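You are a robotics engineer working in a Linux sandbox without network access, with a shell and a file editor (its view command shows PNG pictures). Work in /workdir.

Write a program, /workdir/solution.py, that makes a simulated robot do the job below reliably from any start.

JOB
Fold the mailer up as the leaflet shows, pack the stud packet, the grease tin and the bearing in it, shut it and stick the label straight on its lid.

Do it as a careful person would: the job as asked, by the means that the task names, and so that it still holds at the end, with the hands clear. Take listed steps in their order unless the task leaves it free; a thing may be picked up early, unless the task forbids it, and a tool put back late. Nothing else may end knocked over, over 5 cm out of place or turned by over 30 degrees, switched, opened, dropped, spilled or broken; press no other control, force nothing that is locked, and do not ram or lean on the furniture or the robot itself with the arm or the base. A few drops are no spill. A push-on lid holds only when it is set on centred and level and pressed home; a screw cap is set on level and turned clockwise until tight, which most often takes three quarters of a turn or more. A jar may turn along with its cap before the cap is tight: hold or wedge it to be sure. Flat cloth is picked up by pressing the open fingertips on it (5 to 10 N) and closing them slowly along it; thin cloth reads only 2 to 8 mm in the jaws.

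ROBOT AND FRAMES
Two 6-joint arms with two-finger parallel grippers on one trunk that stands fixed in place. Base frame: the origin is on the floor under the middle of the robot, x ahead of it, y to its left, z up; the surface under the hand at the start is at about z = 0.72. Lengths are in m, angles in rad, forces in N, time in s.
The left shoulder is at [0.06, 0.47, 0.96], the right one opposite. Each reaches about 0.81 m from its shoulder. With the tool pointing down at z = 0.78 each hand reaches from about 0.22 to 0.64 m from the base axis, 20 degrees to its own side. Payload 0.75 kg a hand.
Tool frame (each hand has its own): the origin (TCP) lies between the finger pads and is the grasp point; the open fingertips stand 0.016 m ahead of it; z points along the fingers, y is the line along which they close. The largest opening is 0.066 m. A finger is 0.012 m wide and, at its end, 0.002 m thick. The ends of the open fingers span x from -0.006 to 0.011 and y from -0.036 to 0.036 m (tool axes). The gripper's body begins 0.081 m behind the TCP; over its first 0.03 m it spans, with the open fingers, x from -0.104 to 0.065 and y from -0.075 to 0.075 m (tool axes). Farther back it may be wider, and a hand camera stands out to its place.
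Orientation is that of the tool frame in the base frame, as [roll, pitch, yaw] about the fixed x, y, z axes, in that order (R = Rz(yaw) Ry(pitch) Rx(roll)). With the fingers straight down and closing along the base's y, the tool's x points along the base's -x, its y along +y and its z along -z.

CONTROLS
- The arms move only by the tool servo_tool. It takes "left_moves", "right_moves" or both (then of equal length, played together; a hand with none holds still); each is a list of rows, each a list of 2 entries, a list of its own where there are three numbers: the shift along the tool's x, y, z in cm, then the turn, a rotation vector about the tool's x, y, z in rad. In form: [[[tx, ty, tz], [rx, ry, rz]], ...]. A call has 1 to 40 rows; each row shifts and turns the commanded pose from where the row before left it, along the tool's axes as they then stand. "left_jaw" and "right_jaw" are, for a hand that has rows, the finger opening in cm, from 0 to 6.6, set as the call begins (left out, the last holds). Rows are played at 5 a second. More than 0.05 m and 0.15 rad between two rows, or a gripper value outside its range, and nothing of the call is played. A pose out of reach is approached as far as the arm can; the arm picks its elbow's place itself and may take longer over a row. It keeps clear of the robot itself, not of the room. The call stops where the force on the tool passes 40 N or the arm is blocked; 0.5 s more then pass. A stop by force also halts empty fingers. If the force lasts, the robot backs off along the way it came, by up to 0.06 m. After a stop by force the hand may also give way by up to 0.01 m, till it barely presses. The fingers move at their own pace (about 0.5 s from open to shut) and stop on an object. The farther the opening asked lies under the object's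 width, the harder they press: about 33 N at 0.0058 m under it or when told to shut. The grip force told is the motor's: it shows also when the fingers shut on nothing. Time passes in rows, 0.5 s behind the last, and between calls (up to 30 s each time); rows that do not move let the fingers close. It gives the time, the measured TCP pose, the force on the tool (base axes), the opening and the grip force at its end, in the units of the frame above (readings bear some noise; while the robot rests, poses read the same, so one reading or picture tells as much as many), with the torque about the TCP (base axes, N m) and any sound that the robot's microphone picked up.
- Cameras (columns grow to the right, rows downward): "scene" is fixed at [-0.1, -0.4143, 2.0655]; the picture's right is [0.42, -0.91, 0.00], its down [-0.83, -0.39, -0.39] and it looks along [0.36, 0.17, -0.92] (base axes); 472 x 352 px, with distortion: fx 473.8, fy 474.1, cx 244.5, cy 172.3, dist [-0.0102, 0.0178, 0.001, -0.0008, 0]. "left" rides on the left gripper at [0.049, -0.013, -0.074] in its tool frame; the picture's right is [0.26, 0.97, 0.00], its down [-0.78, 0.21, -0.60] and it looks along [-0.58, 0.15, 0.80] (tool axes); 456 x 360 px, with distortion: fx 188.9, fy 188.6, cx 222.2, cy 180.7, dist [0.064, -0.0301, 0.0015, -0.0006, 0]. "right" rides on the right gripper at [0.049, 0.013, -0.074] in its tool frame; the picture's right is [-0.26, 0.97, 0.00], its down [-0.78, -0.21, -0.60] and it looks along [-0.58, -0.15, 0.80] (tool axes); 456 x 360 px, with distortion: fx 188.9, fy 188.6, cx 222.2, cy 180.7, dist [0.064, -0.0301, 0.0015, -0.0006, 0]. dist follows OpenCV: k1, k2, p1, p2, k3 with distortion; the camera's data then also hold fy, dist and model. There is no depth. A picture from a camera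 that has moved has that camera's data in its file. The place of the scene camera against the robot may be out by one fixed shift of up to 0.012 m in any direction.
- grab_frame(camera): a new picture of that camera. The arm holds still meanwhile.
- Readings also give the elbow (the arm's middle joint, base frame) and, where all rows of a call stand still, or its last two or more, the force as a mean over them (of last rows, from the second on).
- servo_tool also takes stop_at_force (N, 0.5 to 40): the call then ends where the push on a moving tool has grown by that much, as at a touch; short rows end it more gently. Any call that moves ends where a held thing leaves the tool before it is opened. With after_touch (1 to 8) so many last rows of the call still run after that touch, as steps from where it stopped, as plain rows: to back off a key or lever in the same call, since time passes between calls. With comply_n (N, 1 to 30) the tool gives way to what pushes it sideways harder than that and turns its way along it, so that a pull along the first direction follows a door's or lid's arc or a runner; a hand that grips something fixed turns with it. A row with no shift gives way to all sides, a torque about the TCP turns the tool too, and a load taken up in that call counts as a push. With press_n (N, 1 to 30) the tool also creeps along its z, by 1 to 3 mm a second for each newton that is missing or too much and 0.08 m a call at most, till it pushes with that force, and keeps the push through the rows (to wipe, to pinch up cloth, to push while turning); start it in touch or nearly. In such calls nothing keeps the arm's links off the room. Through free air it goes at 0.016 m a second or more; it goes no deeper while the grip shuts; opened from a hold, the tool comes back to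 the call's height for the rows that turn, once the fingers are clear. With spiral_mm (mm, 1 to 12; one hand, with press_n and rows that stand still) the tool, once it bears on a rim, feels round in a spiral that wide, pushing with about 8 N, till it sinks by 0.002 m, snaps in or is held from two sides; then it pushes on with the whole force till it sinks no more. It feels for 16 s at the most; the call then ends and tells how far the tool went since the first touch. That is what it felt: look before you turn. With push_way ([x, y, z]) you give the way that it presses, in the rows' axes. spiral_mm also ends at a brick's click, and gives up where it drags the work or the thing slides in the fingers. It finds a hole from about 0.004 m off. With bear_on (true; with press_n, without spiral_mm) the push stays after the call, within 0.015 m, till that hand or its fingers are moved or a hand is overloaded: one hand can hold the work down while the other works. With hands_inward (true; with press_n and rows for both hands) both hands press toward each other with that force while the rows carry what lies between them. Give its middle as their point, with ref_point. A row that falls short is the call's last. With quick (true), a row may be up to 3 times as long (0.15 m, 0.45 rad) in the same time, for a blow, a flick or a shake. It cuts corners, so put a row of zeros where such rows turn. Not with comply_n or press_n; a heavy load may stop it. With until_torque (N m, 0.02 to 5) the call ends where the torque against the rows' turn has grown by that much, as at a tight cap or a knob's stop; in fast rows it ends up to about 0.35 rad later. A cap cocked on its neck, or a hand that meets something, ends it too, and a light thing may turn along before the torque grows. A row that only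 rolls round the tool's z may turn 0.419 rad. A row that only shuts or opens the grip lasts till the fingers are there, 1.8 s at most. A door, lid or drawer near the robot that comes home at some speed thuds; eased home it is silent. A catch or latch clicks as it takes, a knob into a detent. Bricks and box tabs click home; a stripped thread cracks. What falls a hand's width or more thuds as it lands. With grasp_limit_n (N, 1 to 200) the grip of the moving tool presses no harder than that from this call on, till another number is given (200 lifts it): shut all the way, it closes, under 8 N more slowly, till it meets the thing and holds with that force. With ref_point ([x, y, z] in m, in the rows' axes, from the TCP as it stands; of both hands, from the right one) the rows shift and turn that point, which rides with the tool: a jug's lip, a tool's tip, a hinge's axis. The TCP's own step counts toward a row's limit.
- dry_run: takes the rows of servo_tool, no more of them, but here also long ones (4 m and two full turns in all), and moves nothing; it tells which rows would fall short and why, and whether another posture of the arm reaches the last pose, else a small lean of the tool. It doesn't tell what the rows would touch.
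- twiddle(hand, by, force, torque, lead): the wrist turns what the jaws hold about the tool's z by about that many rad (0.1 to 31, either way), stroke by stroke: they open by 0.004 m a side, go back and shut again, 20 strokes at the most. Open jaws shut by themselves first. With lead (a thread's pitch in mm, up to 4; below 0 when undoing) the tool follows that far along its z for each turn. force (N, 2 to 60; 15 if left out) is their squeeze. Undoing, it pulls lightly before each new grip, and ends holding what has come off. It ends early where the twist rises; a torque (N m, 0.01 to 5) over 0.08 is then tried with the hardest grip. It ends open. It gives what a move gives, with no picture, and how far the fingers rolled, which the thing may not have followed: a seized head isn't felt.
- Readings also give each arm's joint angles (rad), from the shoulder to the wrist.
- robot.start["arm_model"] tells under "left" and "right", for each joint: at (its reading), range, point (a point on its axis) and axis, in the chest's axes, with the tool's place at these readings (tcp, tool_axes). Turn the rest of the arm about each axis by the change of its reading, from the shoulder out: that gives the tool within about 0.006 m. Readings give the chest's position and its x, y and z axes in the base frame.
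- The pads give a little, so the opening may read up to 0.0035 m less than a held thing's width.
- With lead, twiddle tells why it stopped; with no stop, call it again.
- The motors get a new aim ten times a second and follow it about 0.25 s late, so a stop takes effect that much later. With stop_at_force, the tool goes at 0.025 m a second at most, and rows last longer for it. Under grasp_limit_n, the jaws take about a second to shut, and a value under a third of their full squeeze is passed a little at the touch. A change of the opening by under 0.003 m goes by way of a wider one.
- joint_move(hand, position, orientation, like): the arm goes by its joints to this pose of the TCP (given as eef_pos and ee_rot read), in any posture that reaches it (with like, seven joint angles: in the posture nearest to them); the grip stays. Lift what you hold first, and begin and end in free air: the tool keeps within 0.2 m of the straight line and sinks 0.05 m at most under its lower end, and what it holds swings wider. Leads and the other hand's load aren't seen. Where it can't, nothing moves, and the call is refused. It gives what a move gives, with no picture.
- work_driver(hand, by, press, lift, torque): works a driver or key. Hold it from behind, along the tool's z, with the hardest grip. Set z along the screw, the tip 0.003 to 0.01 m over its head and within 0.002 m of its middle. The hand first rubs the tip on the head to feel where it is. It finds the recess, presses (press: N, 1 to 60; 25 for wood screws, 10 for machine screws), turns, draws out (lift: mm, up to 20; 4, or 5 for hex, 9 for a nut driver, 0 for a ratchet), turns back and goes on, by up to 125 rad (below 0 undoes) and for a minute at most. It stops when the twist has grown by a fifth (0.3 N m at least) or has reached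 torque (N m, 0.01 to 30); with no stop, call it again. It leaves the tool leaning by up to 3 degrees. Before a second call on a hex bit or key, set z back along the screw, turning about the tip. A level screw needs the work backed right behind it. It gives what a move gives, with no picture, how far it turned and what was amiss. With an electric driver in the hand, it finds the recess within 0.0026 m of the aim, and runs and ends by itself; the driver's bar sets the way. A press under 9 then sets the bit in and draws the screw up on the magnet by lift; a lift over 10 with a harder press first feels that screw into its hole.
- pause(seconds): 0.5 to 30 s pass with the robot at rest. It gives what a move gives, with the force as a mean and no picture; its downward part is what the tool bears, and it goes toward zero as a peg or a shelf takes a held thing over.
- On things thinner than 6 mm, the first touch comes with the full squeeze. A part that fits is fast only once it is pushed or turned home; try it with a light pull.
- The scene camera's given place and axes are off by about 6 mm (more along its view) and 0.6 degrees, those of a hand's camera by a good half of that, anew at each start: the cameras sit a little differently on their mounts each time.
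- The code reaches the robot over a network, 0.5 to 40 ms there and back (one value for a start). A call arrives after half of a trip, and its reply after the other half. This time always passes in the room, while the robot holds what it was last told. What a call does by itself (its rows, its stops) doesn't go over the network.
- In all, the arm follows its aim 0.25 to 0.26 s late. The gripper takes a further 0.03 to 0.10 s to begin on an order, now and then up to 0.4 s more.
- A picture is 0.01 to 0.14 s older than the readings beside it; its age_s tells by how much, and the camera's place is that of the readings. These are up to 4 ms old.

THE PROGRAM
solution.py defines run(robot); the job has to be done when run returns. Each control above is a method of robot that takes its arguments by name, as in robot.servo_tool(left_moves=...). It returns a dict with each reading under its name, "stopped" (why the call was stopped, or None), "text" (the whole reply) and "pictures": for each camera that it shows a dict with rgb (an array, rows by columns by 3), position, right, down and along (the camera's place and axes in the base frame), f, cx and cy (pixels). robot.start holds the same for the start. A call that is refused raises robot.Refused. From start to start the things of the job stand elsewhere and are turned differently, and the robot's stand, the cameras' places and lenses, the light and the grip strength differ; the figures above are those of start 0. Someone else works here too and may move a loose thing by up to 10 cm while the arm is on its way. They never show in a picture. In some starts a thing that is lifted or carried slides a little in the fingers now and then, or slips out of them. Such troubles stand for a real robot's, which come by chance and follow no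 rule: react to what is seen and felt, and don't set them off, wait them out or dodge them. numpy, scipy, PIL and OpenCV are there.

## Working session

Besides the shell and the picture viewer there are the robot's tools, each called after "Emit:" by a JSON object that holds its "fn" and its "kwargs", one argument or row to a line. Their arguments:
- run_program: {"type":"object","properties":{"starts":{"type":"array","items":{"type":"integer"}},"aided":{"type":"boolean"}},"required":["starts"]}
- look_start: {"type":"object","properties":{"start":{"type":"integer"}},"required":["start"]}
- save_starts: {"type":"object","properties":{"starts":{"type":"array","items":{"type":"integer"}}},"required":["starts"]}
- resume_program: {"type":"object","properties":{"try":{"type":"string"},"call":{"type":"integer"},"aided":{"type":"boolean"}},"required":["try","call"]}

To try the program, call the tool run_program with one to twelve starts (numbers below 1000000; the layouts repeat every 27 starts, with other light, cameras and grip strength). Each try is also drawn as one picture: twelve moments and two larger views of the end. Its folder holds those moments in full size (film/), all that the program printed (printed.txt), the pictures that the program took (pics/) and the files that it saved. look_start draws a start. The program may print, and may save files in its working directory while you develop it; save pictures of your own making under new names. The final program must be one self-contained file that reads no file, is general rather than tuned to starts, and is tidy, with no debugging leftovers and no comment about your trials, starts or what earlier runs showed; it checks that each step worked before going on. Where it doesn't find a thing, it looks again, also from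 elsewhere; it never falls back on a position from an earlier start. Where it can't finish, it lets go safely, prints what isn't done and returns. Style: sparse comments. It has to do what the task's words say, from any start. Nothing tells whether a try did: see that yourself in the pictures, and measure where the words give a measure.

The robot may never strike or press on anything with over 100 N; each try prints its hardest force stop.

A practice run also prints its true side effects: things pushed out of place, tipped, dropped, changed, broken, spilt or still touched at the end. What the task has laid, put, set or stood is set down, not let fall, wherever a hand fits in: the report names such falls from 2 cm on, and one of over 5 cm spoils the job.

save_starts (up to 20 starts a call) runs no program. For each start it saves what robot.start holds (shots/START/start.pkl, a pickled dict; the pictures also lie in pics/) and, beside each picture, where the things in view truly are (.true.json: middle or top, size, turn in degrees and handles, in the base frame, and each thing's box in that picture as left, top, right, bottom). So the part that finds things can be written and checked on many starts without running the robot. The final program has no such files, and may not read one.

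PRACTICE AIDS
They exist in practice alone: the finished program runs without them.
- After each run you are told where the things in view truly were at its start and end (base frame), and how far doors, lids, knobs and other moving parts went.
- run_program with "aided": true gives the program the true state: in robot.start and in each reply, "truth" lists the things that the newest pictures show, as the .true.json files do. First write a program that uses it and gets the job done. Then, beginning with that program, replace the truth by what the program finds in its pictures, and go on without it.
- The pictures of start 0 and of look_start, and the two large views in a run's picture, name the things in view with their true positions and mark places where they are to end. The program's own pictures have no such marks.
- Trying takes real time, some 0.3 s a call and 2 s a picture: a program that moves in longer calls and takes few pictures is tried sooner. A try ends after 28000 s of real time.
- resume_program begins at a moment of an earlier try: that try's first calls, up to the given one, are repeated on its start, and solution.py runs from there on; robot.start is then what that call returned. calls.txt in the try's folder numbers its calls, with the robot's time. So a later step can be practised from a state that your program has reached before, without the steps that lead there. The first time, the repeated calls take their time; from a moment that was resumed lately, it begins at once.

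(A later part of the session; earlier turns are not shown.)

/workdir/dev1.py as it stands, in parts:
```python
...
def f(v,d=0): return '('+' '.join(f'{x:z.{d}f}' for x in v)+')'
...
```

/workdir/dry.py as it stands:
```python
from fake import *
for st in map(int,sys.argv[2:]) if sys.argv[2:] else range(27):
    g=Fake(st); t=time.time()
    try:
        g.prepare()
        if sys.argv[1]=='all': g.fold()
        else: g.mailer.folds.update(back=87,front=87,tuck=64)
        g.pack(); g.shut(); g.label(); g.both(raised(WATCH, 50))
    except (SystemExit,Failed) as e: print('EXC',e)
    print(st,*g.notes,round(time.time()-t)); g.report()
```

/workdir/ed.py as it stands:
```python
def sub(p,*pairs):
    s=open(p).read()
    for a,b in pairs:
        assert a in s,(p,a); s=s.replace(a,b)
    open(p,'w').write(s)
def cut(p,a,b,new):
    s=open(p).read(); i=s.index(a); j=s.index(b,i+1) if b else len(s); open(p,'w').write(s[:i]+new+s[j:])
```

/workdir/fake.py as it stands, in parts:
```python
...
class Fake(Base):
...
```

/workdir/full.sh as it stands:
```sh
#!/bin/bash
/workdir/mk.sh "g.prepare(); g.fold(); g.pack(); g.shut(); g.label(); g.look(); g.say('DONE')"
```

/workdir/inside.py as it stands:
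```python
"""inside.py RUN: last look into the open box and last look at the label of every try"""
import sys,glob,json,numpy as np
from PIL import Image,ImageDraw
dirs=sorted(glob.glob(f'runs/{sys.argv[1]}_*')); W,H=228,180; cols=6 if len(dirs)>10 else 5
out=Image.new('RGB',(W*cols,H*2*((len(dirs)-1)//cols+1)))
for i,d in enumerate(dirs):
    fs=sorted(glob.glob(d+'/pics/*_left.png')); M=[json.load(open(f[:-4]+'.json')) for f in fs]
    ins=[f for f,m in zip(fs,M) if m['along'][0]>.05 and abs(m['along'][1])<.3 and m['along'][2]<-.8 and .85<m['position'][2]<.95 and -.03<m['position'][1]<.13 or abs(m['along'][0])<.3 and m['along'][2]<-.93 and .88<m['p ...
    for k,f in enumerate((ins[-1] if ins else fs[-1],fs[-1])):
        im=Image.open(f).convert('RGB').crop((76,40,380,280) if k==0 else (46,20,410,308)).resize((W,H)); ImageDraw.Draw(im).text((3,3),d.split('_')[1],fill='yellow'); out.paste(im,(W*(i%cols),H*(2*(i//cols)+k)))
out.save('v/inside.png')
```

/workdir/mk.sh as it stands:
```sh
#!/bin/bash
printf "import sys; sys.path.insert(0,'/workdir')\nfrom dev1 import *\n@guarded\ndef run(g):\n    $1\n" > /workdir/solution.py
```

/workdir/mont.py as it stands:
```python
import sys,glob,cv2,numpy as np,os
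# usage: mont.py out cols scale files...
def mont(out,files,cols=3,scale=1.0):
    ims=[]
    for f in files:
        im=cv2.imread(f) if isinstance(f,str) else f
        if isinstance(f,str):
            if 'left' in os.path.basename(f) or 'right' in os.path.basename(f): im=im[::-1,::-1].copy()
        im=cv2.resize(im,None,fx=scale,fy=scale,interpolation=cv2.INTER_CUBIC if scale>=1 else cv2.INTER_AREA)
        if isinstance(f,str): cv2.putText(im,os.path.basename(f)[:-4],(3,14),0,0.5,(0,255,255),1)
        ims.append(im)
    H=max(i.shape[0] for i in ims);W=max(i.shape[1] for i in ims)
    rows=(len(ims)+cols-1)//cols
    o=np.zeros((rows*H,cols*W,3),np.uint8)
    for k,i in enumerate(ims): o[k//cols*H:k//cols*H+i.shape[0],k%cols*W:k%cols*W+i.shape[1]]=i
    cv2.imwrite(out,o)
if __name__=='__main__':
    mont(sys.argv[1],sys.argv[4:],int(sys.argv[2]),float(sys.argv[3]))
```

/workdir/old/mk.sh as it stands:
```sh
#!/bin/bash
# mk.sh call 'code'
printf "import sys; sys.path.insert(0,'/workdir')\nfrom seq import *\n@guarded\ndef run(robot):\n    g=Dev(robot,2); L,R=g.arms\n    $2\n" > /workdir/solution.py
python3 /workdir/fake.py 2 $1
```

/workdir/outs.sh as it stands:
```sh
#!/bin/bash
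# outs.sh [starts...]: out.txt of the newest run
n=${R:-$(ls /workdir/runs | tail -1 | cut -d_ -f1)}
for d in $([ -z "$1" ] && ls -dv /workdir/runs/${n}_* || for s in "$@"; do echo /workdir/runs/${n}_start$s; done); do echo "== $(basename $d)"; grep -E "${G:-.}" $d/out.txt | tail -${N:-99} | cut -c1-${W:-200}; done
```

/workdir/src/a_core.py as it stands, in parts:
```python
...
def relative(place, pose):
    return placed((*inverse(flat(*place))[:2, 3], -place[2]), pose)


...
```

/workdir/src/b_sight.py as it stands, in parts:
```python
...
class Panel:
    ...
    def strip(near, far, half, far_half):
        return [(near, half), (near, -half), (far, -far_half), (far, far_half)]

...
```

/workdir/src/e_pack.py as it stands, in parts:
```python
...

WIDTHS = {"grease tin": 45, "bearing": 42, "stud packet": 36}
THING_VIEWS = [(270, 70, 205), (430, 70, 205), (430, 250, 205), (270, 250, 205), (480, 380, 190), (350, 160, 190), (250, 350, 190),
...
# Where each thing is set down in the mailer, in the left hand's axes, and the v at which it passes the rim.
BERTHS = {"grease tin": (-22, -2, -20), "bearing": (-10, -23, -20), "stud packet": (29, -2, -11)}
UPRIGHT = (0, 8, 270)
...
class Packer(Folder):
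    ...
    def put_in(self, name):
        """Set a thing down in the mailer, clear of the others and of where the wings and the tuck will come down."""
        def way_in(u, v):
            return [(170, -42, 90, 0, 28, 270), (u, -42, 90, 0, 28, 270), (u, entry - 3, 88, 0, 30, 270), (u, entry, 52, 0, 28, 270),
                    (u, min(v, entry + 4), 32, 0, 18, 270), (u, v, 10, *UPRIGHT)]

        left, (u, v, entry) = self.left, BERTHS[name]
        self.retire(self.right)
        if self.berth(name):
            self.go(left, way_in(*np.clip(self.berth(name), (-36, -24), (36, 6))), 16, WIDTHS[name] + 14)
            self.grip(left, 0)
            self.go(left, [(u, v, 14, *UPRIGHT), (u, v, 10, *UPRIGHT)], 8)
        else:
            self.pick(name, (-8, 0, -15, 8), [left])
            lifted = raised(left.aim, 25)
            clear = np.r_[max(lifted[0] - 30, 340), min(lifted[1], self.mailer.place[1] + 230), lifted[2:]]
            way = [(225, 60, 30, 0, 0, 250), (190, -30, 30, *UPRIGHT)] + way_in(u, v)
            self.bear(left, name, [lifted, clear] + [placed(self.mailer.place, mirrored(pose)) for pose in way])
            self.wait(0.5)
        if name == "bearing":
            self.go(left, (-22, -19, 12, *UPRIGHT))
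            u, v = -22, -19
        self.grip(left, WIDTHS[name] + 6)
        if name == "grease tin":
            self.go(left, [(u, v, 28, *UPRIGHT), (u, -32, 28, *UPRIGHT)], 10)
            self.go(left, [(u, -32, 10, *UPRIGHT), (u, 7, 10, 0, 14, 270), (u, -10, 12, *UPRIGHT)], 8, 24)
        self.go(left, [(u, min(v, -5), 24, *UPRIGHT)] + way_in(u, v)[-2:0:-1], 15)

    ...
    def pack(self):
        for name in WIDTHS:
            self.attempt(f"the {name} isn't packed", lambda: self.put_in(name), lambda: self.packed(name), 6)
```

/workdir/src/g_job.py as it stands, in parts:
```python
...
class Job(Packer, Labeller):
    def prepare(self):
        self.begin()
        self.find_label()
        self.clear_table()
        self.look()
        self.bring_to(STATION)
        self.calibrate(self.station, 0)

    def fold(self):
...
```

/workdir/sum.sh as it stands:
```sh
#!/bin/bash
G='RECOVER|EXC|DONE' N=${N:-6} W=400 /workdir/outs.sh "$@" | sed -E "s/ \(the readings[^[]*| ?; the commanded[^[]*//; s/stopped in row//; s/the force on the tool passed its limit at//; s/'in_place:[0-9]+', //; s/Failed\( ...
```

```bash
cd /workdir && grep -h "packed stud" runs/085_*/out.txt | cut -c1-120; python3 - <<'E'
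from ed import *
sub('src/e_pack.py',('WIDTHS = {"grease tin": 45, "bearing": 42, "stud packet": 36}','WIDTHS = {"stud packet": 36, "grease tin": 45, "bearing": 42}'),
('BERTHS = {"grease tin": (-22, -2, -20), "bearing": (-10, -23, -20), "stud packet": (29, -2, -11)}','BERTHS = {"stud packet": (30, -2, -11), "grease tin": (-25, -2, -20), "bearing": (-20, -23, -20)}'),
('''            self.go(left, (-22, -19, 12, *UPRIGHT))
            u, v = -22, -19
''','''            v = -19
            self.go(left, (u, v, 12, *UPRIGHT))
'''),
('''[(u, -32, 10, *UPRIGHT), (u, 7, 10, 0, 14, 270), (u, -10, 12, *UPRIGHT)]''','''[(u, -32, 10, *UPRIGHT), (u - 7, 7, 10, 0, 14, 270), (u - 5, -10, 12, *UPRIGHT)]'''))
E
(python3 dry.py no $(seq 0 13) > v/d1.txt &  python3 dry.py no $(seq 14 26) > v/d2.txt; wait); cat v/d1.txt v/d2.txt | grep "^[0-9]\|EXC\|FAIL\|rake" | sed 's/ L(.*//' | cut -c1-200;  cat v/d1.txt v/d2.txt | grep "pack/" | python3 -c "
import sys,re,numpy as np
W={}
for l in sys.stdin:
    k,v=l.rsplit(' (',1); W.setdefault(k,[]).append(list(map(int,v.strip()[:-1].split())))
for k,v in W.items(): print(k,len(v),np.min(v,0))"
```

```text
  packed stud packet True gr(27 28 11 160) be(23 -17 11 132) st(-29 -3 11 266)
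  packed stud packet True gr(42 28 11 2) be(28 -14 11 174) st(-28 -4 11 88)
  packed stud packet True gr(35 29 11 -53) be(23 -13 11 -22) st(-29 -3 11 -88)
  packed stud packet True gr(23 28 11 1) be(21 -20 11 52) st(-30 -2 11 88)
  packed stud packet True gr(24 29 11 -35) be(24 -19 11 145) st(-27 0 11 89)
  packed stud packet True gr(26 28 11 215) be(21 -15 11 248) st(-28 -4 11 270)
  packed stud packet True gr(28 28 11 34) be(21 -21 11 92) st(-29 -4 11 270)
  packed stud packet True gr(24 23 11 127) be(20 -21 11 259) st(-30 -4 11 90)
  packed stud packet True gr(24 28 11 -66) be(19 -21 11 -24) st(-32 -6 11 87)
0 grl(38 -30) >(368 69) bel(0 71) >(312 -137) stl(0 -118) >(248 -143) stl(-8 -143) grl(-15 -131) bel(-8 -157)
1 grl(0 -35) >(400 -148) bel(-15 -182) >(344 -134) stl(0 -152) >(280 -150) stl(-8 -140) grl(-8 -138) bel(-8 -144)
2 grl(0 3) >(400 -148) bel(0 -143) >(336 -144) stl(0 48) >(272 -141) stl(-15 -141) grl(-8 -138) bel(-8 -154)
3 grl(12 2) >(376 60) bel(12 34) >(320 -56) stl(12 -114) >(248 57) stl(-15 -133) grl(-15 -130) bel(-8 -146)
4 stl(0 9) >(400 -148) grl(0 -143) >(320 -146) bel(0 -107) >(264 -142) stl(-8 -148) grl(-8 -136) bel(-8 -142)
5 grl(0 -5) >(400 -148) stl(45 -22) >(328 65) bel(0 65) >(256 -142) stl(-15 -125) grl(-8 -138) bel(-8 -162)
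6 stl(0 16) >(400 -148) grl(0 -147) >(320 -146) bel(0 -146) >(264 -142) stl(-8 -148) grl(-8 -136) bel(-8 -142)
7 bel(12 -61) >(376 -60) stl(0 -40) >(312 -147) grl(0 -145) >(232 -145) stl(-8 -147) grl(-8 -155) bel(-8 -150)
8 grl(0 0) >(400 -148) stl(-15 -168) >(336 -144) bel(22 -171) >(272 -61) stl(-8 -144) grl(-8 -138) bel(-8 -151)
9 bel(12 -3) >(376 -60) stl(0 -101) >(312 -147) grl(0 -150) >(232 -145) stl(-8 -147) grl(-8 -155) bel(-8 -150)
10 stl(0 -50) >(400 -148) bel(0 -152) >(320 -146) grl(0 -149) >(264 -142) stl(-8 -148) grl(-15 -132) bel(-8 -146)
11 stl(0 -13) >(400 -148) bel(0 -147) >(320 -146) grl(22 -144) >(264 58) stl(-8 -148) grl(-15 -132) bel(-8 -146)
12 stl(0 67) >(400 -148) bel(0 -145) >(320 -146) grl(0 -150) >(264 -142) stl(-8 -148) grl(-15 -132) bel(-8 -146)
13 bel(0 -4) >(400 -148) grl(0 -152) >(336 -144) stl(-15 -125) >(272 -141) stl(-15 -141) grl(-15 -134) bel(-8 -138)
14 grl(0 2) >(400 -148) bel(0 -150) >(336 -144) stl(0 -34) >(272 -141) stl(-15 -141) grl(-8 -138) bel(-8 -154)
15 grl(0 3) >(400 -148) bel(0 -148) >(336 -144) stl(0 -106) >(272 -141) stl(-15 -141) grl(-8 -138) bel(-8 -154)
16 grl(0 1) >(400 -148) stl(0 -122) >(336 -144) bel(30 -53) >(272 59) stl(-8 -144) grl(-8 -138) bel(-8 -151)
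17 stl(12 21) >(376 50) bel(0 50) >(304 -138) grl(22 -137) >(248 -63) stl(-15 -130) grl(-15 -133) bel(-8 -148)
18 stl(12 7) >(376 60) grl(0 66) >(304 -138) bel(22 -133) >(248 -63) stl(-15 -130) grl(-15 -128) bel(-8 -153)
19 grl(0 43) >(400 -148) bel(0 -145) >(336 -144) stl(0 -116) >(272 -141) stl(-15 -141) grl(-8 -138) bel(-8 -154)
20 stl(0 -36) >(400 -148) bel(0 -144) >(320 -146) grl(30 -144) >(264 48) stl(-8 -148) grl(-15 -132) bel(-8 -146)
21 grl(0 1) >(400 -148) bel(0 -94) >(336 -144) stl(0 -92) >(272 -141) stl(-15 -141) grl(-8 -138) bel(-8 -154)
22 grl(30 -1) >(392 42) stl(0 -32) >(320 -146) bel(0 -37) >(240 -154) stl(-8 -146) grl(-8 -148) bel(-8 -144)
23 grl(0 1) >(400 -148) bel(0 -145) >(336 -144) stl(0 15) >(272 -141) stl(-15 -141) grl(-8 -138) bel(-8 -154)
24 bel(22 2) >(376 60) grl(0 57) >(320 -146) stl(22 -151) >(248 57) stl(-15 -133) grl(-8 -136) bel(-8 -150)
25 bel(0 -2) >(400 -148) grl(30 -62) >(344 56) stl(0 -72) >(280 -150) stl(-8 -140) grl(-15 -134) bel(-8 -138)
26 stl(12 -91) >(376 60) bel(0 64) >(304 -138) grl(0 -134) >(248 -143) stl(-15 -130) grl(-15 -133) bel(-8 -148)
('pack/put_in/bear', 'left') 25 [ 21  12  -5  25  39 -13  54 -11 135 179  11]
('pack/put_in/pick/pick/close_in', 'left') 19 [197  12  -7  47  41  -2  58  33 283 278  12]
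('pack/put_in/pick/pick/close_in/travel', 'left') 6 [128  18  -2  51  41 -12  54  24 225 263  24]
```

```bash
cd /workdir && python3 - <<'E'
from ed import *
sub('src/e_pack.py',('"grease tin": (-25, -2, -20), "bearing": (-20, -23, -20)','"grease tin": (-23, -2, -20), "bearing": (-20, -23, -20)'),
('''[(u, -32, 10, *UPRIGHT), (u - 7, 7, 10, 0, 14, 270), (u - 5, -10, 12, *UPRIGHT)]''','''[(u, -32, 10, *UPRIGHT), (u, 7, 10, 0, 14, 270), (u, -10, 12, *UPRIGHT)]'''))
E
cat v/d1.txt v/d2.txt | grep "^[0-9]\|put_in/bear" | sed 's/^\([0-9]*\) .*/\1/; s/.*left.) //' | tr '\n' ' '; cat > t1.py <<'E'
from fake import *
for st in map(int,sys.argv[1:]):
    g=Fake(st); g.prepare(); g.fold(); n=len(g.trace); g.pack()
    for who,h,p,q,d,j,c,o in g.trace[n:]:
        if c<5: print(st,who,f(relative(g.mailer.place,p)[:6]),round(c))
E
echo; python3 t1.py 3 17
```

```text
0 (21 13 27 31 41 -11 55 -2 135 179 11) 1 (21 15 -5 31 46 -11 55 7 135 179 11) 2 (21 15 -5 31 41 -11 55 2 135 179 11) 3 (21 17 22 31 46 -11 55 -3 135 179 11) 4 (21 14 -5 31 42 -11 55 7 135 179 11) 5 (21 12 -5 31 40 -11 55 -2 135 179 11) 6 (21 14 -5 31 42 -11 55 7 135 179 11) 7 (21 13 9 25 39 -13 59 -11 194 238 14) 8 (21 15 -5 31 46 -11 55 7 135 179 11) 9 10 (21 16 -5 31 42 -11 54 -1 135 179 11) 11 (21 16 -5 31 42 -11 55 -1 135 179 11) 12 (21 16 -5 31 42 -11 55 -1 135 179 11) 13 (21 15 -5 29 44 -12 62 2 154 198 15) 14 (21 15 -5 31 41 -11 55 2 135 179 11) 15 (21 15 -5 31 41 -11 55 2 135 179 11) 16 (21 15 -5 31 46 -11 55 7 135 179 11) 17 (21 17 22 31 46 -11 55 -3 135 179 11) 18 (21 15 22 31 46 -11 55 -3 135 179 11) 19 (21 15 -5 30 41 -11 57 2 142 186 12) 20 (21 16 -5 30 42 -11 59 -1 145 190 13) 21 (21 15 -5 31 41 -11 55 2 135 179 11) 22 23 (21 15 -5 31 41 -11 55 2 135 179 11) 24 (21 13 13 31 41 -11 55 1 135 179 11) 25 (21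 15 -5 31 46 -11 55 2 135 179 11) 26 (21 17 22 31 46 -11 55 -3 135 179 11) 
3 pack/put_in/bear (-30 -2 10 0 8 -90) 1
3 pack/put_in (-30 -5 24 0 8 -90) 4
3 pack/put_in/bear (23 -2 10 0 8 -90) 1
3 pack/put_in (23 -2 19 0 8 -90) 2
3 pack/put_in (23 -2 28 0 8 -90) 2
3 pack/put_in (23 7 10 0 14 -90) 3
3 pack/put_in (23 1 11 0 12 -90) 5
3 pack/put_in (23 -5 24 0 8 -90) 4
17 pack/put_in/bear (-30 -2 10 0 8 -90) 1
17 pack/put_in (-30 -5 24 0 8 -90) 4
17 pack/put_in/bear (23 -2 10 0 8 -90) 1
17 pack/put_in (23 -2 19 0 8 -90) 2
17 pack/put_in (23 -2 28 0 8 -90) 2
17 pack/put_in (23 7 10 0 14 -90) 3
17 pack/put_in (23 1 11 0 12 -90) 5
17 pack/put_in (23 -5 24 0 8 -90) 4
```

```bash
cd /workdir && python3 t1.py 7 | sort -k9 -n | awk '$NF<1'; ./full.sh
```

```text
(no output)
```

Emit:
{"fn": "run_program", "kwargs": {
  "starts": [34,30,44,32,43,28],
  "aided": true
}}

```text
start 34: the program ran to its end; ended at 1314 s after 735 calls; force stops 0; side effects: none; picture: runs/089_start34/film.png
truly, at the start (base frame, m): mailer middle [0.261, -0.042, 0.721], turned -78.0 degrees; stud packet middle [0.451, 0.242, 0.728], turned 135.0 degrees; mailer inside top [0.265, -0.041, 0.723], turned -78.0 degrees; grease tin middle [0.336, 0.195, 0.728], turned -89.0 degrees; bearing middle [0.57, 0.168, 0.728], turned -55.0 degrees; label middle [0.351, -0.337, 0.795], turned -102.0 degrees; mailer right back ear middle [0.362, -0.13, 0.721], turned to 0.0 degrees (shut 90.0, open 0.0); mailer right lid wing middle [0.441, -0.105, 0.721], turned to 0.0 degrees (shut 90.0, open 0.0); mailer right wall top middle [0.293, -0.192, 0.721], turned to -0.0 degrees (shut 90.0, open 0.0); mailer right outer wall middle [0.286, -0.158, 0.721], turned to -0.0 degrees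 (shut 90.0, open 0.0); mailer right inner wall middle [0.3, -0.224, 0.721], turned to -0.0 degrees (shut 90.0, open 0.0); label feeder middle [0.395, -0.347, 0.757], turned -102.0 degrees; mailer back wall middle [0.341, -0.025, 0.721], turned to -0.0 degrees (shut 90.0, open 0.0); mailer lid middle [0.42, -0.008, 0.721], turned to -0.0 degrees (shut 90.0, open 0.0); mailer right front ear middle [0.205, -0.164, 0.721], turned to -0.0 degrees (shut 90.0, open 0.0); mailer left back ear middle [0.317, 0.08, 0.721], turned to 0.0 degrees (shut 90.0, open 0.0)
truly, at the end (base frame, m): label middle [0.352, 0.047, 0.782], turned -84.0 degrees; mailer left wall top middle [0.34, 0.154, 0.783], turned to 89.1 degrees (shut 90.0, open 0.0); mailer right wall top middle [0.358, -0.015, 0.783], turned to 89.4 degrees (shut 90.0, open 0.0); mailer left outer wall middle [0.34, 0.157, 0.752], turned to 89.5 degrees (shut 90.0, open 0.0); mailer right outer wall middle [0.359, -0.019, 0.752], turned to 89.5 degrees (shut 90.0, open 0.0); mailer left inner wall middle [0.341, 0.15, 0.753], turned to 90.2 degrees (shut 90.0, open 0.0); mailer left lid wing middle [0.343, 0.143, 0.758], turned to 98.8 degrees (shut 90.0, open 0.0); mailer right inner wall middle [0.358, -0.012, 0.753], turned to 90.0 degrees (shut 90.0, open 0.0); mailer right lid wing middle [0.359, -0.006, 0.758], turned to 93.4 degrees (shut 90.0, open 0.0); mailer lid middle [0.35, 0.069, 0.78], turned to 91.4 degrees (shut 90.0, open 0.0); mailer back wall middle [0.4, 0.075, 0.752], turned to 91.3 degrees (shut 90.0, open 0.0); mailer front wall middle [0.298, 0.064, 0.752], turned to 89.1 degrees (shut 90.0, open 0.0); label feeder middle [0.395, -0.346, 0.757], turned -103.0 degrees; staking punch middle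 [0.393, 0.532, 0.757], turned -90.0 degrees; spacer bush middle [0.308, 0.55, 0.731], turned -90.0 degrees; punch plate middle [0.208, 0.56, 0.746], turned -90.0 degrees
truly, parts that move: mailer right back ear turns from 90 (shut) to 0 (open) degrees: 0 at the start, -3.4 to 152.3 on the way, 89.5 at the end; mailer right lid wing turns from 90 (shut) to 0 (open) degrees: 0 at the start, -7.5 to 172 on the way, 93.4 at the end; mailer right wall top turns from 90 (shut) to 0 (open) degrees: -0 at the start, -1 to 98.4 on the way, 89.4 at the end; mailer right outer wall turns from 90 (shut) to 0 (open) degrees: -0 at the start, -4.6 to 90.4 on the way, 89.5 at the end; mailer right inner wall turns from 90 (shut) to 0 (open) degrees: -0 at the start, -0 to 106.5 on the way, 90 at the end; mailer back wall turns from 90 (shut) to 0 (open) degrees: -0 at the start, -0.1 to 91.3 on the way, 91.3 at the end; mailer lid turns from 90 (shut) to 0 (open) degrees: -0 at the start, -2.9 to 91.4 on the way, 91.4 at the end; mailer right front ear turns from 90 (shut) to 0 (open) degrees: -0 at the start, -7 to 172 on the way, 89.4 at the end

start 30: the program ran to its end; ended at 1286 s after 722 calls; force stops 0; side effects: none; picture: runs/089_start30/film.png
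truly, at the start (base frame, m): mailer middle [0.33, -0.152, 0.721], turned -88.0 degrees; stud packet middle [0.259, 0.191, 0.728], turned -110.0 degrees; mailer inside top [0.334, -0.152, 0.723], turned -88.0 degrees; grease tin middle [0.545, 0.089, 0.728], turned 156.0 degrees; bearing middle [0.472, 0.043, 0.728], turned 2.0 degrees; label middle [0.25, -0.481, 0.795], turned -111.0 degrees; leaflet middle [0.575, -0.486, 0.863], turned -101.0 degrees; mailer left inner wall middle [0.325, 0.034, 0.721], turned to -0.0 degrees (shut 90.0, open 0.0); mailer left wall top middle [0.326, 0.001, 0.721], turned to -0.0 degrees (shut 90.0, open 0.0); mailer left outer wall middle [0.327, -0.033, 0.721], turned to -0.0 degrees (shut 90.0, open 0.0); mailer right inner wall middle [0.336, -0.338, 0.721], turned to -0.0 degrees (shut 90.0, open 0.0); mailer right back ear middle [0.414, -0.257, 0.721], turned to 0.0 degrees (shut 90.0, open 0.0); mailer left back ear middle [0.408, -0.042, 0.721], turned to 0.0 degrees (shut 90.0, open 0.0); mailer right wall top middle [0.335, -0.305, 0.721], turned to -0.0 degrees (shut 90.0, open 0.0); mailer right lid wing middle [0.495, -0.246, 0.721], turned to 0.0 degrees (shut 90.0, open 0.0); mailer left front ear middle [0.246, -0.047, 0.721], turned to -0.0 degrees (shut 90.0, open 0.0)
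truly, at the end (base frame, m): label middle [0.349, 0.03, 0.782], turned 96.0 degrees; mailer left wall top middle [0.341, 0.137, 0.782], turned to 92.2 degrees (shut 90.0, open 0.0); mailer right wall top middle [0.355, -0.032, 0.782], turned to 91.4 degrees (shut 90.0, open 0.0); mailer left outer wall middle [0.341, 0.141, 0.752], turned to 89.6 degrees (shut 90.0, open 0.0); mailer right outer wall middle [0.355, -0.036, 0.752], turned to 89.5 degrees (shut 90.0, open 0.0); mailer left lid wing middle [0.343, 0.127, 0.758], turned to 94.6 degrees (shut 90.0, open 0.0); mailer left inner wall middle [0.341, 0.134, 0.753], turned to 87.1 degrees (shut 90.0, open 0.0); mailer right inner wall middle [0.355, -0.029, 0.753], turned to 87.9 degrees (shut 90.0, open 0.0); mailer right lid wing middle [0.355, -0.022, 0.758], turned to 94.7 degrees (shut 90.0, open 0.0); mailer lid middle [0.348, 0.052, 0.78], turned to 91.4 degrees (shut 90.0, open 0.0); mailer back wall middle [0.399, 0.057, 0.752], turned to 91.2 degrees (shut 90.0, open 0.0); mailer front wall middle [0.296, 0.048, 0.752], turned to 88.6 degrees (shut 90.0, open 0.0); spacer bush middle [0.358, 0.5, 0.731], turned -90.0 degrees; punch plate middle [0.258, 0.51, 0.746], turned -90.0 degrees; spacer bush middle [0.358, 0.57, 0.731], turned -90.0 degrees; label feeder middle [0.291, -0.499, 0.757], turned -111.0 degrees
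truly, parts that move: mailer left inner wall turns from 90 (shut) to 0 (open) degrees: -0 at the start, -0 to 107 on the way, 87.1 at the end; mailer left wall top turns from 90 (shut) to 0 (open) degrees: -0 at the start, -0.6 to 98.4 on the way, 92.2 at the end; mailer left outer wall turns from 90 (shut) to 0 (open) degrees: -0 at the start, -0.1 to 90.5 on the way, 89.6 at the end; mailer right inner wall turns from 90 (shut) to 0 (open) degrees: -0 at the start, -0 to 106.5 on the way, 87.9 at the end; mailer right back ear turns from 90 (shut) to 0 (open) degrees: 0 at the start, -4.3 to 160.6 on the way, 89.5 at the end; mailer left back ear turns from 90 (shut) to 0 (open) degrees: 0 at the start, -4.3 to 163.6 on the way, 89.5 at the end; mailer right wall top turns from 90 (shut) to 0 (open) degrees: -0 at the start, -1.4 to 98 on the way, 91.4 at the end; mailer right lid wing turns from 90 (shut) to 0 (open) degrees: 0 at the start, -7.4 to 172 on the way, 94.7 at the end

start 44: the program ran to its end; ended at 1242 s after 679 calls; force stops 0; side effects: none; picture: runs/089_start44/film.png
truly, at the start (base frame, m): mailer middle [0.369, -0.2, 0.721], turned -89.0 degrees; stud packet middle [0.451, 0.027, 0.728], turned 17.0 degrees; mailer inside top [0.373, -0.2, 0.723], turned -89.0 degrees; grease tin middle [0.234, 0.06, 0.728], turned -100.0 degrees; bearing middle [0.361, 0.221, 0.728], turned -126.0 degrees; label middle [0.313, -0.519, 0.795], turned -108.0 degrees; mailer left inner wall middle [0.366, -0.014, 0.721], turned to -0.0 degrees (shut 90.0, open 0.0); mailer left wall top middle [0.367, -0.047, 0.721], turned to -0.0 degrees (shut 90.0, open 0.0); mailer left outer wall middle [0.367, -0.081, 0.721], turned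 to -0.0 degrees (shut 90.0, open 0.0); mailer front wall middle [0.288, -0.201, 0.721], turned to 0.0 degrees (shut 90.0, open 0.0); mailer right outer wall middle [0.372, -0.319, 0.721], turned to -0.0 degrees (shut 90.0, open 0.0); mailer right front ear middle [0.291, -0.309, 0.721], turned to -0.0 degrees (shut 90.0, open 0.0); mailer left front ear middle [0.287, -0.094, 0.721], turned to -0.0 degrees (shut 90.0, open 0.0); mailer right wall top middle [0.372, -0.353, 0.721], turned to -0.0 degrees (shut 90.0, open 0.0); mailer back wall middle [0.452, -0.198, 0.721], turned to -0.0 degrees (shut 90.0, open 0.0); mailer right back ear middle [0.452, -0.306, 0.721], turned to 0.0 degrees (shut 90.0, open 0.0)
truly, at the end (base frame, m): label middle [0.347, 0.023, 0.782], turned -86.0 degrees; mailer right wall top middle [0.35, -0.039, 0.783], turned to 88.6 degrees (shut 90.0, open 0.0); mailer left wall top middle [0.34, 0.131, 0.782], turned to 91.3 degrees (shut 90.0, open 0.0); mailer right outer wall middle [0.35, -0.043, 0.752], turned to 89.5 degrees (shut 90.0, open 0.0); mailer right lid wing middle [0.351, -0.03, 0.758], turned to 92.8 degrees (shut 90.0, open 0.0); mailer right inner wall middle [0.35, -0.036, 0.753], turned to 90.7 degrees (shut 90.0, open 0.0); mailer left outer wall middle [0.34, 0.134, 0.752], turned to 89.5 degrees (shut 90.0, open 0.0); mailer left lid wing middle [0.342, 0.121, 0.758], turned to 94.4 degrees (shut 90.0, open 0.0); mailer left inner wall middle [0.34, 0.127, 0.753], turned to 88.0 degrees (shut 90.0, open 0.0); mailer lid middle [0.345, 0.046, 0.78], turned to 91.4 degrees (shut 90.0, open 0.0); mailer front wall middle [0.292, 0.042, 0.752], turned to 87.6 degrees (shut 90.0, open 0.0); mailer back wall middle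 [0.396, 0.049, 0.752], turned to 91.2 degrees (shut 90.0, open 0.0); spacer bush middle [0.308, 0.45, 0.731], turned -90.0 degrees; punch plate middle [0.208, 0.46, 0.746], turned -90.0 degrees; spacer bush middle [0.308, 0.52, 0.731], turned -90.0 degrees; label feeder middle [0.357, -0.533, 0.757], turned -109.0 degrees
truly, parts that move: mailer left inner wall turns from 90 (shut) to 0 (open) degrees: -0 at the start, -0 to 103 on the way, 88 at the end; mailer left wall top turns from 90 (shut) to 0 (open) degrees: -0 at the start, -0.5 to 98.4 on the way, 91.3 at the end; mailer left outer wall turns from 90 (shut) to 0 (open) degrees: -0 at the start, -0.1 to 90.5 on the way, 89.5 at the end; mailer front wall turns from 90 (shut) to 0 (open) degrees: 0 at the start, 0 to 141.2 on the way, 87.6 at the end; mailer right outer wall turns from 90 (shut) to 0 (open) degrees: -0 at the start, -4.5 to 90.6 on the way, 89.5 at the end; mailer right front ear turns from 90 (shut) to 0 (open) degrees: -0 at the start, -13.2 to 172 on the way, 89.5 at the end; mailer left front ear turns from 90 (shut) to 0 (open) degrees: -0 at the start, -13.2 to 172 on the way, 89.4 at the end; mailer right wall top turns from 90 (shut) to 0 (open) degrees: -0 at the start, -0.7 to 95.1 on the way, 88.6 at the end

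start 32: the program ran to its end; ended at 1221 s after 668 calls; force stops 0; side effects: none; picture: runs/089_start32/film.png
truly, at the start (base frame, m): mailer middle [0.392, -0.089, 0.721], turned -123.0 degrees; stud packet middle [0.583, -0.002, 0.728], turned 4.0 degrees; mailer inside top [0.395, -0.092, 0.723], turned -123.0 degrees; grease tin middle [0.401, 0.13, 0.728], turned -134.0 degrees; bearing middle [0.351, 0.267, 0.728], turned -124.0 degrees; label middle [0.344, -0.453, 0.795], turned -81.0 degrees; mailer right back ear middle [0.402, -0.223, 0.721], turned to 0.0 degrees (shut 90.0, open 0.0); mailer right lid wing middle [0.476, -0.261, 0.721], turned to 0.0 degrees (shut 90.0, open 0.0); mailer right outer wall middle [0.328, -0.19, 0.721], turned to -0.0 degrees (shut 90.0, open 0.0); mailer right wall top middle [0.31, -0.218, 0.721], turned to -0.0 degrees (shut 90.0, open 0.0); mailer right inner wall middle [0.292, -0.246, 0.721], turned to -0.0 degrees (shut 90.0, open 0.0); mailer back wall middle [0.461, -0.134, 0.721], turned to -0.0 degrees (shut 90.0, open 0.0); mailer lid middle [0.529, -0.177, 0.721], turned to -0.0 degrees (shut 90.0, open 0.0); label feeder middle [0.389, -0.447, 0.757], turned -81.0 degrees; mailer right front ear middle [0.266, -0.137, 0.721], turned to -0.0 degrees (shut 90.0, open 0.0); mailer tuck flap middle [0.594, -0.218, 0.721], turned to -0.0 degrees (shut 90.0, open 0.0)
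truly, at the end (base frame, m): label middle [0.349, 0.037, 0.782], turned -86.0 degrees; mailer left wall top middle [0.345, 0.144, 0.783], turned to 88.1 degrees (shut 90.0, open 0.0); mailer right wall top middle [0.354, -0.026, 0.783], turned to 87.2 degrees (shut 90.0, open 0.0); mailer left outer wall middle [0.344, 0.147, 0.752], turned to 89.5 degrees (shut 90.0, open 0.0); mailer left inner wall middle [0.345, 0.14, 0.753], turned to 91.2 degrees (shut 90.0, open 0.0); mailer left lid wing middle [0.347, 0.134, 0.758], turned to 93.6 degrees (shut 90.0, open 0.0); mailer right outer wall middle [0.354, -0.03, 0.752], turned to 89.5 degrees (shut 90.0, open 0.0); mailer right inner wall middle [0.354, -0.023, 0.753], turned to 92.1 degrees (shut 90.0, open 0.0); mailer right lid wing middle [0.355, -0.017, 0.758], turned to 93.5 degrees (shut 90.0, open 0.0); mailer lid middle [0.35, 0.059, 0.78], turned to 91.6 degrees (shut 90.0, open 0.0); mailer back wall middle [0.4, 0.061, 0.752], turned to 91.1 degrees (shut 90.0, open 0.0); mailer front wall middle [0.297, 0.056, 0.752], turned to 88.8 degrees (shut 90.0, open 0.0); spacer bush middle [0.358, 0.5, 0.731], turned -90.0 degrees; punch plate middle [0.258, 0.51, 0.746], turned -90.0 degrees; label feeder middle [0.389, -0.446, 0.757], turned -82.0 degrees; spacer bush middle [0.358, 0.57, 0.731], turned -90.0 degrees
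truly, parts that move: mailer right back ear turns from 90 (shut) to 0 (open) degrees: 0 at the start, -4.7 to 158.8 on the way, 89.5 at the end; mailer right lid wing turns from 90 (shut) to 0 (open) degrees: 0 at the start, -8.1 to 172 on the way, 93.5 at the end; mailer right outer wall turns from 90 (shut) to 0 (open) degrees: -0 at the start, -3.2 to 90.5 on the way, 89.5 at the end; mailer right wall top turns from 90 (shut) to 0 (open) degrees: -0 at the start, -0.6 to 95.8 on the way, 87.2 at the end; mailer right inner wall turns from 90 (shut) to 0 (open) degrees: -0 at the start, -0 to 117.5 on the way, 92.1 at the end; mailer back wall turns from 90 (shut) to 0 (open) degrees: -0 at the start, -0 to 91.3 on the way, 91.1 at the end; mailer lid turns from 90 (shut) to 0 (open) degrees: -0 at the start, -2.9 to 91.7 on the way, 91.6 at the end; mailer right front ear turns from 90 (shut) to 0 (open) degrees: -0 at the start, -11.8 to 172 on the way, 89.5 at the end

start 43: the program ran to its end; ended at 1064 s after 773 calls; force stops 0; side effects: none; picture: runs/089_start43/film.png
truly, at the start (base frame, m): mailer middle [0.296, -0.129, 0.721], turned -111.0 degrees; stud packet middle [0.407, 0.161, 0.728], turned 57.0 degrees; mailer inside top [0.3, -0.131, 0.723], turned -111.0 degrees; grease tin middle [0.496, 0.121, 0.728], turned 176.0 degrees; bearing middle [0.561, 0.008, 0.728], turned 85.0 degrees; label middle [0.362, -0.501, 0.795], turned -84.0 degrees; mailer left inner wall middle [0.363, 0.044, 0.721], turned to -0.0 degrees (shut 90.0, open 0.0); mailer left wall top middle [0.351, 0.013, 0.721], turned to -0.0 degrees (shut 90.0, open 0.0); mailer left outer wall middle [0.339, -0.018, 0.721], turned to -0.0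 degrees (shut 90.0, open 0.0); label feeder middle [0.407, -0.496, 0.757], turned -84.0 degrees; leaflet middle [0.609, -0.513, 0.863], turned -87.0 degrees; mailer left back ear middle [0.41, -0.058, 0.721], turned to 0.0 degrees (shut 90.0, open 0.0); mailer right lid wing middle [0.412, -0.28, 0.721], turned to 0.0 degrees (shut 90.0, open 0.0); mailer left front ear middle [0.26, 0.0, 0.721], turned to -0.0 degrees (shut 90.0, open 0.0); mailer left lid wing middle [0.483, -0.095, 0.721], turned to 0.0 degrees (shut 90.0, open 0.0); mailer right back ear middle [0.333, -0.259, 0.721], turned to 0.0 degrees (shut 90.0, open 0.0)
truly, at the end (base frame, m): mailer middle [0.296, -0.129, 0.721], turned -111.0 degrees; stud packet middle [0.407, 0.161, 0.728], turned 57.0 degrees; mailer inside top [0.3, -0.131, 0.723], turned -111.0 degrees; grease tin middle [0.589, 0.398, 0.728], turned 32.0 degrees; bearing middle [0.59, 0.343, 0.728], turned -157.0 degrees; label middle [0.362, -0.501, 0.795], turned -84.0 degrees; mailer left inner wall middle [0.363, 0.044, 0.721], turned to -0.0 degrees (shut 90.0, open 0.0); mailer left wall top middle [0.351, 0.013, 0.721], turned to -0.0 degrees (shut 90.0, open 0.0); mailer left front ear middle [0.26, 0.0, 0.721], turned to -0.0 degrees (shut 90.0, open 0.0); punch plate middle [0.258, 0.51, 0.746], turned -90.0 degrees; spacer bush middle [0.358, 0.5, 0.731], turned -90.0 degrees; mailer left outer wall middle [0.339, -0.018, 0.721], turned to -0.0 degrees (shut 90.0, open 0.0); label feeder middle [0.407, -0.496, 0.757], turned -84.0 degrees; mailer right inner wall middle [0.23, -0.303, 0.721], turned to -0.0 degrees (shut 90.0, open 0.0); spacer bush middle [0.358, 0.57, 0.731], turned -90.0 degrees; mailer right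 wall top middle [0.241, -0.272, 0.721], turned to -0.0 degrees (shut 90.0, open 0.0)
truly, parts that move: mailer left inner wall turns from 90 (shut) to 0 (open) degrees: -0 at the start, -0 to -0 on the way, -0 at the end; mailer left wall top turns from 90 (shut) to 0 (open) degrees: -0 at the start, -0 to -0 on the way, -0 at the end; mailer left outer wall turns from 90 (shut) to 0 (open) degrees: -0 at the start, -0 to -0 on the way, -0 at the end; mailer left back ear turns from 90 (shut) to 0 (open) degrees: 0 at the start, 0 to 0 on the way, 0 at the end; mailer right lid wing turns from 90 (shut) to 0 (open) degrees: 0 at the start, 0 to 0 on the way, 0 at the end; mailer left front ear turns from 90 (shut) to 0 (open) degrees: -0 at the start, -0 to -0 on the way, -0 at the end; mailer left lid wing turns from 90 (shut) to 0 (open) degrees: 0 at the start, 0 to 0 on the way, 0 at the end; mailer right back ear turns from 90 (shut) to 0 (open) degrees: 0 at the start, 0 to 0 on the way, 0 at the end

start 28: the program ran to its end; ended at 1247 s after 690 calls; force stops 0; side effects: none; picture: runs/089_start28/film.png
truly, at the start (base frame, m): mailer middle [0.423, -0.119, 0.721], turned 144.0 degrees; stud packet middle [0.329, 0.122, 0.728], turned 27.0 degrees; mailer inside top [0.421, -0.122, 0.723], turned 144.0 degrees; grease tin middle [0.534, 0.143, 0.728], turned 141.0 degrees; bearing middle [0.527, 0.051, 0.728], turned 105.0 degrees; label middle [0.251, -0.434, 0.795], turned -124.0 degrees; mailer right front ear middle [0.383, 0.01, 0.721], turned to -0.0 degrees (shut 90.0, open 0.0); mailer right wall top middle [0.299, -0.029, 0.721], turned to -0.0 degrees (shut 90.0, open 0.0); mailer right inner wall middle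 [0.272, -0.01, 0.721], turned to -0.0 degrees (shut 90.0, open 0.0); mailer right outer wall middle [0.327, -0.049, 0.721], turned to -0.0 degrees (shut 90.0, open 0.0); mailer front wall middle [0.471, -0.052, 0.721], turned to 0.0 degrees (shut 90.0, open 0.0); mailer lid middle [0.328, -0.251, 0.721], turned to -0.0 degrees (shut 90.0, open 0.0); mailer back wall middle [0.375, -0.185, 0.721], turned to -0.0 degrees (shut 90.0, open 0.0); mailer right back ear middle [0.289, -0.121, 0.721], turned to 0.0 degrees (shut 90.0, open 0.0); mailer left lid wing middle [0.409, -0.309, 0.721], turned to 0.0 degrees (shut 90.0, open 0.0); mailer left back ear middle [0.463, -0.247, 0.721], turned to 0.0 degrees (shut 90.0, open 0.0)
truly, at the end (base frame, m): label middle [0.354, 0.039, 0.782], turned 93.0 degrees; mailer right wall top middle [0.356, -0.025, 0.782], turned to 94.7 degrees (shut 90.0, open 0.0); mailer left wall top middle [0.348, 0.145, 0.783], turned to 88.0 degrees (shut 90.0, open 0.0); mailer right outer wall middle [0.356, -0.029, 0.752], turned to 89.6 degrees (shut 90.0, open 0.0); mailer right lid wing middle [0.357, -0.016, 0.758], turned to 93.5 degrees (shut 90.0, open 0.0); mailer right inner wall middle [0.355, -0.022, 0.752], turned to 84.6 degrees (shut 90.0, open 0.0); mailer left outer wall middle [0.348, 0.148, 0.752], turned to 89.5 degrees (shut 90.0, open 0.0); mailer left inner wall middle [0.349, 0.141, 0.753], turned to 91.3 degrees (shut 90.0, open 0.0); mailer left lid wing middle [0.35, 0.135, 0.758], turned to 94.5 degrees (shut 90.0, open 0.0); mailer lid middle [0.352, 0.06, 0.78], turned to 91.6 degrees (shut 90.0, open 0.0); mailer back wall middle [0.403, 0.062, 0.752], turned to 91.1 degrees (shut 90.0, open 0.0); mailer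 tuck flap middle [0.303, 0.058, 0.751], turned to 87.9 degrees (shut 90.0, open 0.0); mailer front wall middle [0.3, 0.058, 0.752], turned to 88.9 degrees (shut 90.0, open 0.0); spacer bush middle [0.308, 0.5, 0.731], turned -90.0 degrees; punch plate middle [0.208, 0.51, 0.746], turned -90.0 degrees; spacer bush middle [0.308, 0.57, 0.731], turned -90.0 degrees
truly, parts that move: mailer right front ear turns from 90 (shut) to 0 (open) degrees: -0 at the start, -9.5 to 172 on the way, 89.5 at the end; mailer right wall top turns from 90 (shut) to 0 (open) degrees: -0 at the start, -0.5 to 98.2 on the way, 94.7 at the end; mailer right inner wall turns from 90 (shut) to 0 (open) degrees: -0 at the start, -0 to 105.9 on the way, 84.6 at the end; mailer right outer wall turns from 90 (shut) to 0 (open) degrees: -0 at the start, -3.4 to 90.4 on the way, 89.6 at the end; mailer front wall turns from 90 (shut) to 0 (open) degrees: 0 at the start, 0 to 139.5 on the way, 88.9 at the end; mailer lid turns from 90 (shut) to 0 (open) degrees: -0 at the start, -2.9 to 91.7 on the way, 91.6 at the end; mailer back wall turns from 90 (shut) to 0 (open) degrees: -0 at the start, -0 to 91.3 on the way, 91.1 at the end; mailer right back ear turns from 90 (shut) to 0 (open) degrees: 0 at the start, -3.8 to 161.3 on the way, 89.5 at the end
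```

```bash
cd /workdir; ./sum.sh; grep "packed" runs/089_*/out.txt | grep "bearing\|False" | cut -c10-130
```

```text
089_start28 DONE 
089_start30 
   R#384  12 (left hand): the arm was blocked['step:374', 'roll_side:328'] DONE 
089_start32 DONE 
089_start34 DONE 
089_start43 
   R#477 the stud packet isn't where it was seen") ['clear_table:164', 'park:96', 'park:137', 'pick:110'] 
   R#546 the stud packet isn't where it was seen") ['clear_table:164', 'park:96', 'park:137', 'pick:110'] 
   R#615 the stud packet isn't where it was seen") ['clear_table:164', 'park:96', 'park:137', 'pick:110'] 
   R#684 the stud packet isn't where it was seen") ['clear_table:164', 'park:96', 'park:137', 'pick:110'] 
   R#753 the stud packet isn't where it was seen") ['clear_table:164', 'park:96', 'park:137', 'pick:110'] EXC there is no room to fold the mailer') [('run', 5), ('prepare', 8), ('clear_table', 168)] 
089_start44 DONE 
start28/out.txt:  packed bearing True st(-31 -2 11 -91) gr(28 29 11 205) be(21 -19 11 214)
start30/out.txt:  packed bearing True st(-31 -2 11 90) gr(28 23 11 134) be(21 -19 11 68)
start32/out.txt:  packed bearing True st(-31 -3 11 93) gr(26 22 11 123) be(21 -23 11 67)
start34/out.txt:  packed grease tin False st(-27 4 11 91) gr(23 7 11 -31) be(-362 156 8 -44)
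start34/out.txt:  packed bearing True st(-26 4 11 91) gr(31 28 11 -32) be(24 -18 11 -82)
start44/out.txt:  packed grease tin False st(-30 -4 11 89) gr(26 18 11 42) be(-250 189 8 115)
start44/out.txt:  packed bearing True st(-31 -5 11 89) gr(26 28 11 26) be(22 -22 11 74)
```

```bash
cd /workdir && head -14 runs/089_start43/out.txt | cut -c1-120; n=$(grep -n "again" runs/089_start43/log.txt | grep stud | head -1 | cut -d: -f1); sed -n "$((n-8)),$((n+14))p" runs/089_start43/log.txt | cut -c1-130; echo; n=$(grep -n "packed grease tin False" runs/089_start34/log.txt | cut -d: -f1); sed -n "$((n-16)),$((n))p" runs/089_start34/log.txt | cut -c1-140
```

```text
cal (297.2 -126.2 -110.4) gauge (1.2 2.8)
  again#51 grease tin (510 178 0)
  parked#67 grease tin (584 402 0)
  parked#83 bearing (585 346 0)
  again#90 stud packet (404 160 56)
  again#97 stud packet (404 160 56)
  again#104 stud packet (404 160 56)
  again#111 stud packet (404 160 56)
  again#118 stud packet (404 160 56)
  again#125 stud packet (404 160 56)
  again#132 stud packet (405 164 56)
RECOVER#132 Failed("the stud packet isn't where it was seen") ['clear_table:164', 'park:96', 'park:137', 'pick:110']
  again#159 stud packet (404 160 56)
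  again#166 stud packet (404 160 56)
#84 L(-306 0 95) e(1 0 1) F(0 0 2) M(0 0 -1) 
#85 L(-306 0 95) e(1 -1 0) F(0 -1 1) M(0 0 -1) 
notice grease tin (582 398 0) (-8 -2) (0.77)
notice bearing (585 346 0) (-6 0) (0.91)
#87 L(-306 0 95) e(1 -1 0) F(-1 -2 1) M(0 0 -1) 
#88 L(-174 -94 205) e(0 1 1) F(0 -1 -3) M(0 0 -1) 
#89 L(-174 -94 205) e(0 1 2) F(0 0 -3) M(0 0 -1) 
notice stud packet (404 160 56) (-5 -3 -1) (0.93)
  again#90 stud packet (404 160 56)
#91 L(-306 0 95) e(-1 2 0) F(0 1 2) M(0 0 -1) 
#92 L(-306 0 95) e(-1 1 0) F(0 0 2) M(0 0 -1) 
notice grease tin (582 398 0) (-8 -2) (0.77)
notice bearing (585 346 0) (-6 0) (0.92)
#94 L(-306 0 95) e(-2 1 -1) F(-1 0 2) M(0 0 -1) 
#95 L(-174 -94 205) e(0 1 1) F(-1 0 -3) M(0 0 -1) 
#96 L(-174 -94 205) e(0 1 1) F(0 1 -2) M(0 0 -1) 
notice stud packet (404 160 56) (-5 -3 -1) (0.92)
  again#97 stud packet (404 160 56)
#98 L(-306 0 95) e(-2 2 2) F(1 1 2) M(0 0 -1) 
#99 L(-306 0 95) e(-2 2 1) F(0 1 2) M(0 0 -1) 
notice grease tin (582 398 0) (-8 -2) (0.78)
notice bearing (585 346 0) (-6 0) (0.92)
#101 L(-306 0 95) e(-3 1 1) F(1 2 2) M(0 0 -1) 

#543 L(-186 206 5) e(5 1 2) F(-2 -5 2) M(0 0 -1) 
#544 L(-186 206 5) e(5 1 2) F(-3 -8 1) o43 M(0 0 -1) gr(589 245 8 -87) 
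#545 L(23 -2 10) e(4 -20 78) F(-4 -1 1) o43 M(0 0 -1) gr(355 37 90 -122)t21 
#546 L(23 -2 10) e(2 1 1) F(-5 -3 1) o43 M(0 0 -1) gr(377 38 12 -124) 
#547 M(0 0 -1) 
#548 L(23 -2 10) e(5 0 1) F(-5 -4 2) o51 M(0 0 -1) 
#549 L(23 -32 28) e(4 3 -1) F(5 4 -2) o51 M(0 -1 -1) 
#550 L(23 -10 12) e(5 1 3) F(-2 -1 -2) o24 M(8 17 -6) st(400 82 11 -6) gr(398 32 11 -127) 
#551 L(23 -42 90) e(3 -1 -1) F(5 2 -3) o24 M(10 12 -7) st(396 81 11 -6) gr(393 31 11 -128) 
#552 L(0 -50 110) e(4 -1 0) F(5 2 -1) M(10 12 -7) 
#553 L(0 -50 110) e(4 -1 0) F(4 2 -2) M(10 12 -7) 
#555 L(-170 -50 140) e(4 -1 0) F(4 1 -1) M(10 12 -7) 
#556 L(-190 0 150) e(4 -1 0) F(-2 -4 0) R(190 0 150) e(2 -1 0) F(3 -3 1) M(10 12 -7) 
#557 L(-190 0 150) e(4 -1 0) F(-1 -4 -1) R(190 0 150) e(2 -1 0) F(4 -4 0) M(10 12 -7) 
look#559 t1013 (0.92) (388 59 -96) e(0 1 1)
ck 559 look
  packed grease tin False st(-27 4 11 91) gr(23 7 11 -31) be(-362 156 8 -44)
```

```bash
cd /workdir && python3 mont.py v/m.png 2 1 $(python3 pn.py 089_start43 86 90); cat pn.py | head -5
```

```text
import sys,glob,re
# picture files of the given calls
run=sys.argv[1]; L=[l for l in open(f'runs/{run}/calls.txt')]; G=[int(l.split()[0]) for l in L if 'grab_frame' in l]
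P=sorted(glob.glob(f'runs/{run}/pics/*.png'),key=lambda p:int(re.findall(r'(\d+)_[a-z]+\.png',p)[0])); P=[p for p in P if '/000_' not in p]
print(*[P[min(range(len(G)),key=lambda i:abs(G[i]-int(c)))] for c in sys.argv[2:]] if len(P)==len(G) else (len(P),len(G)))
```

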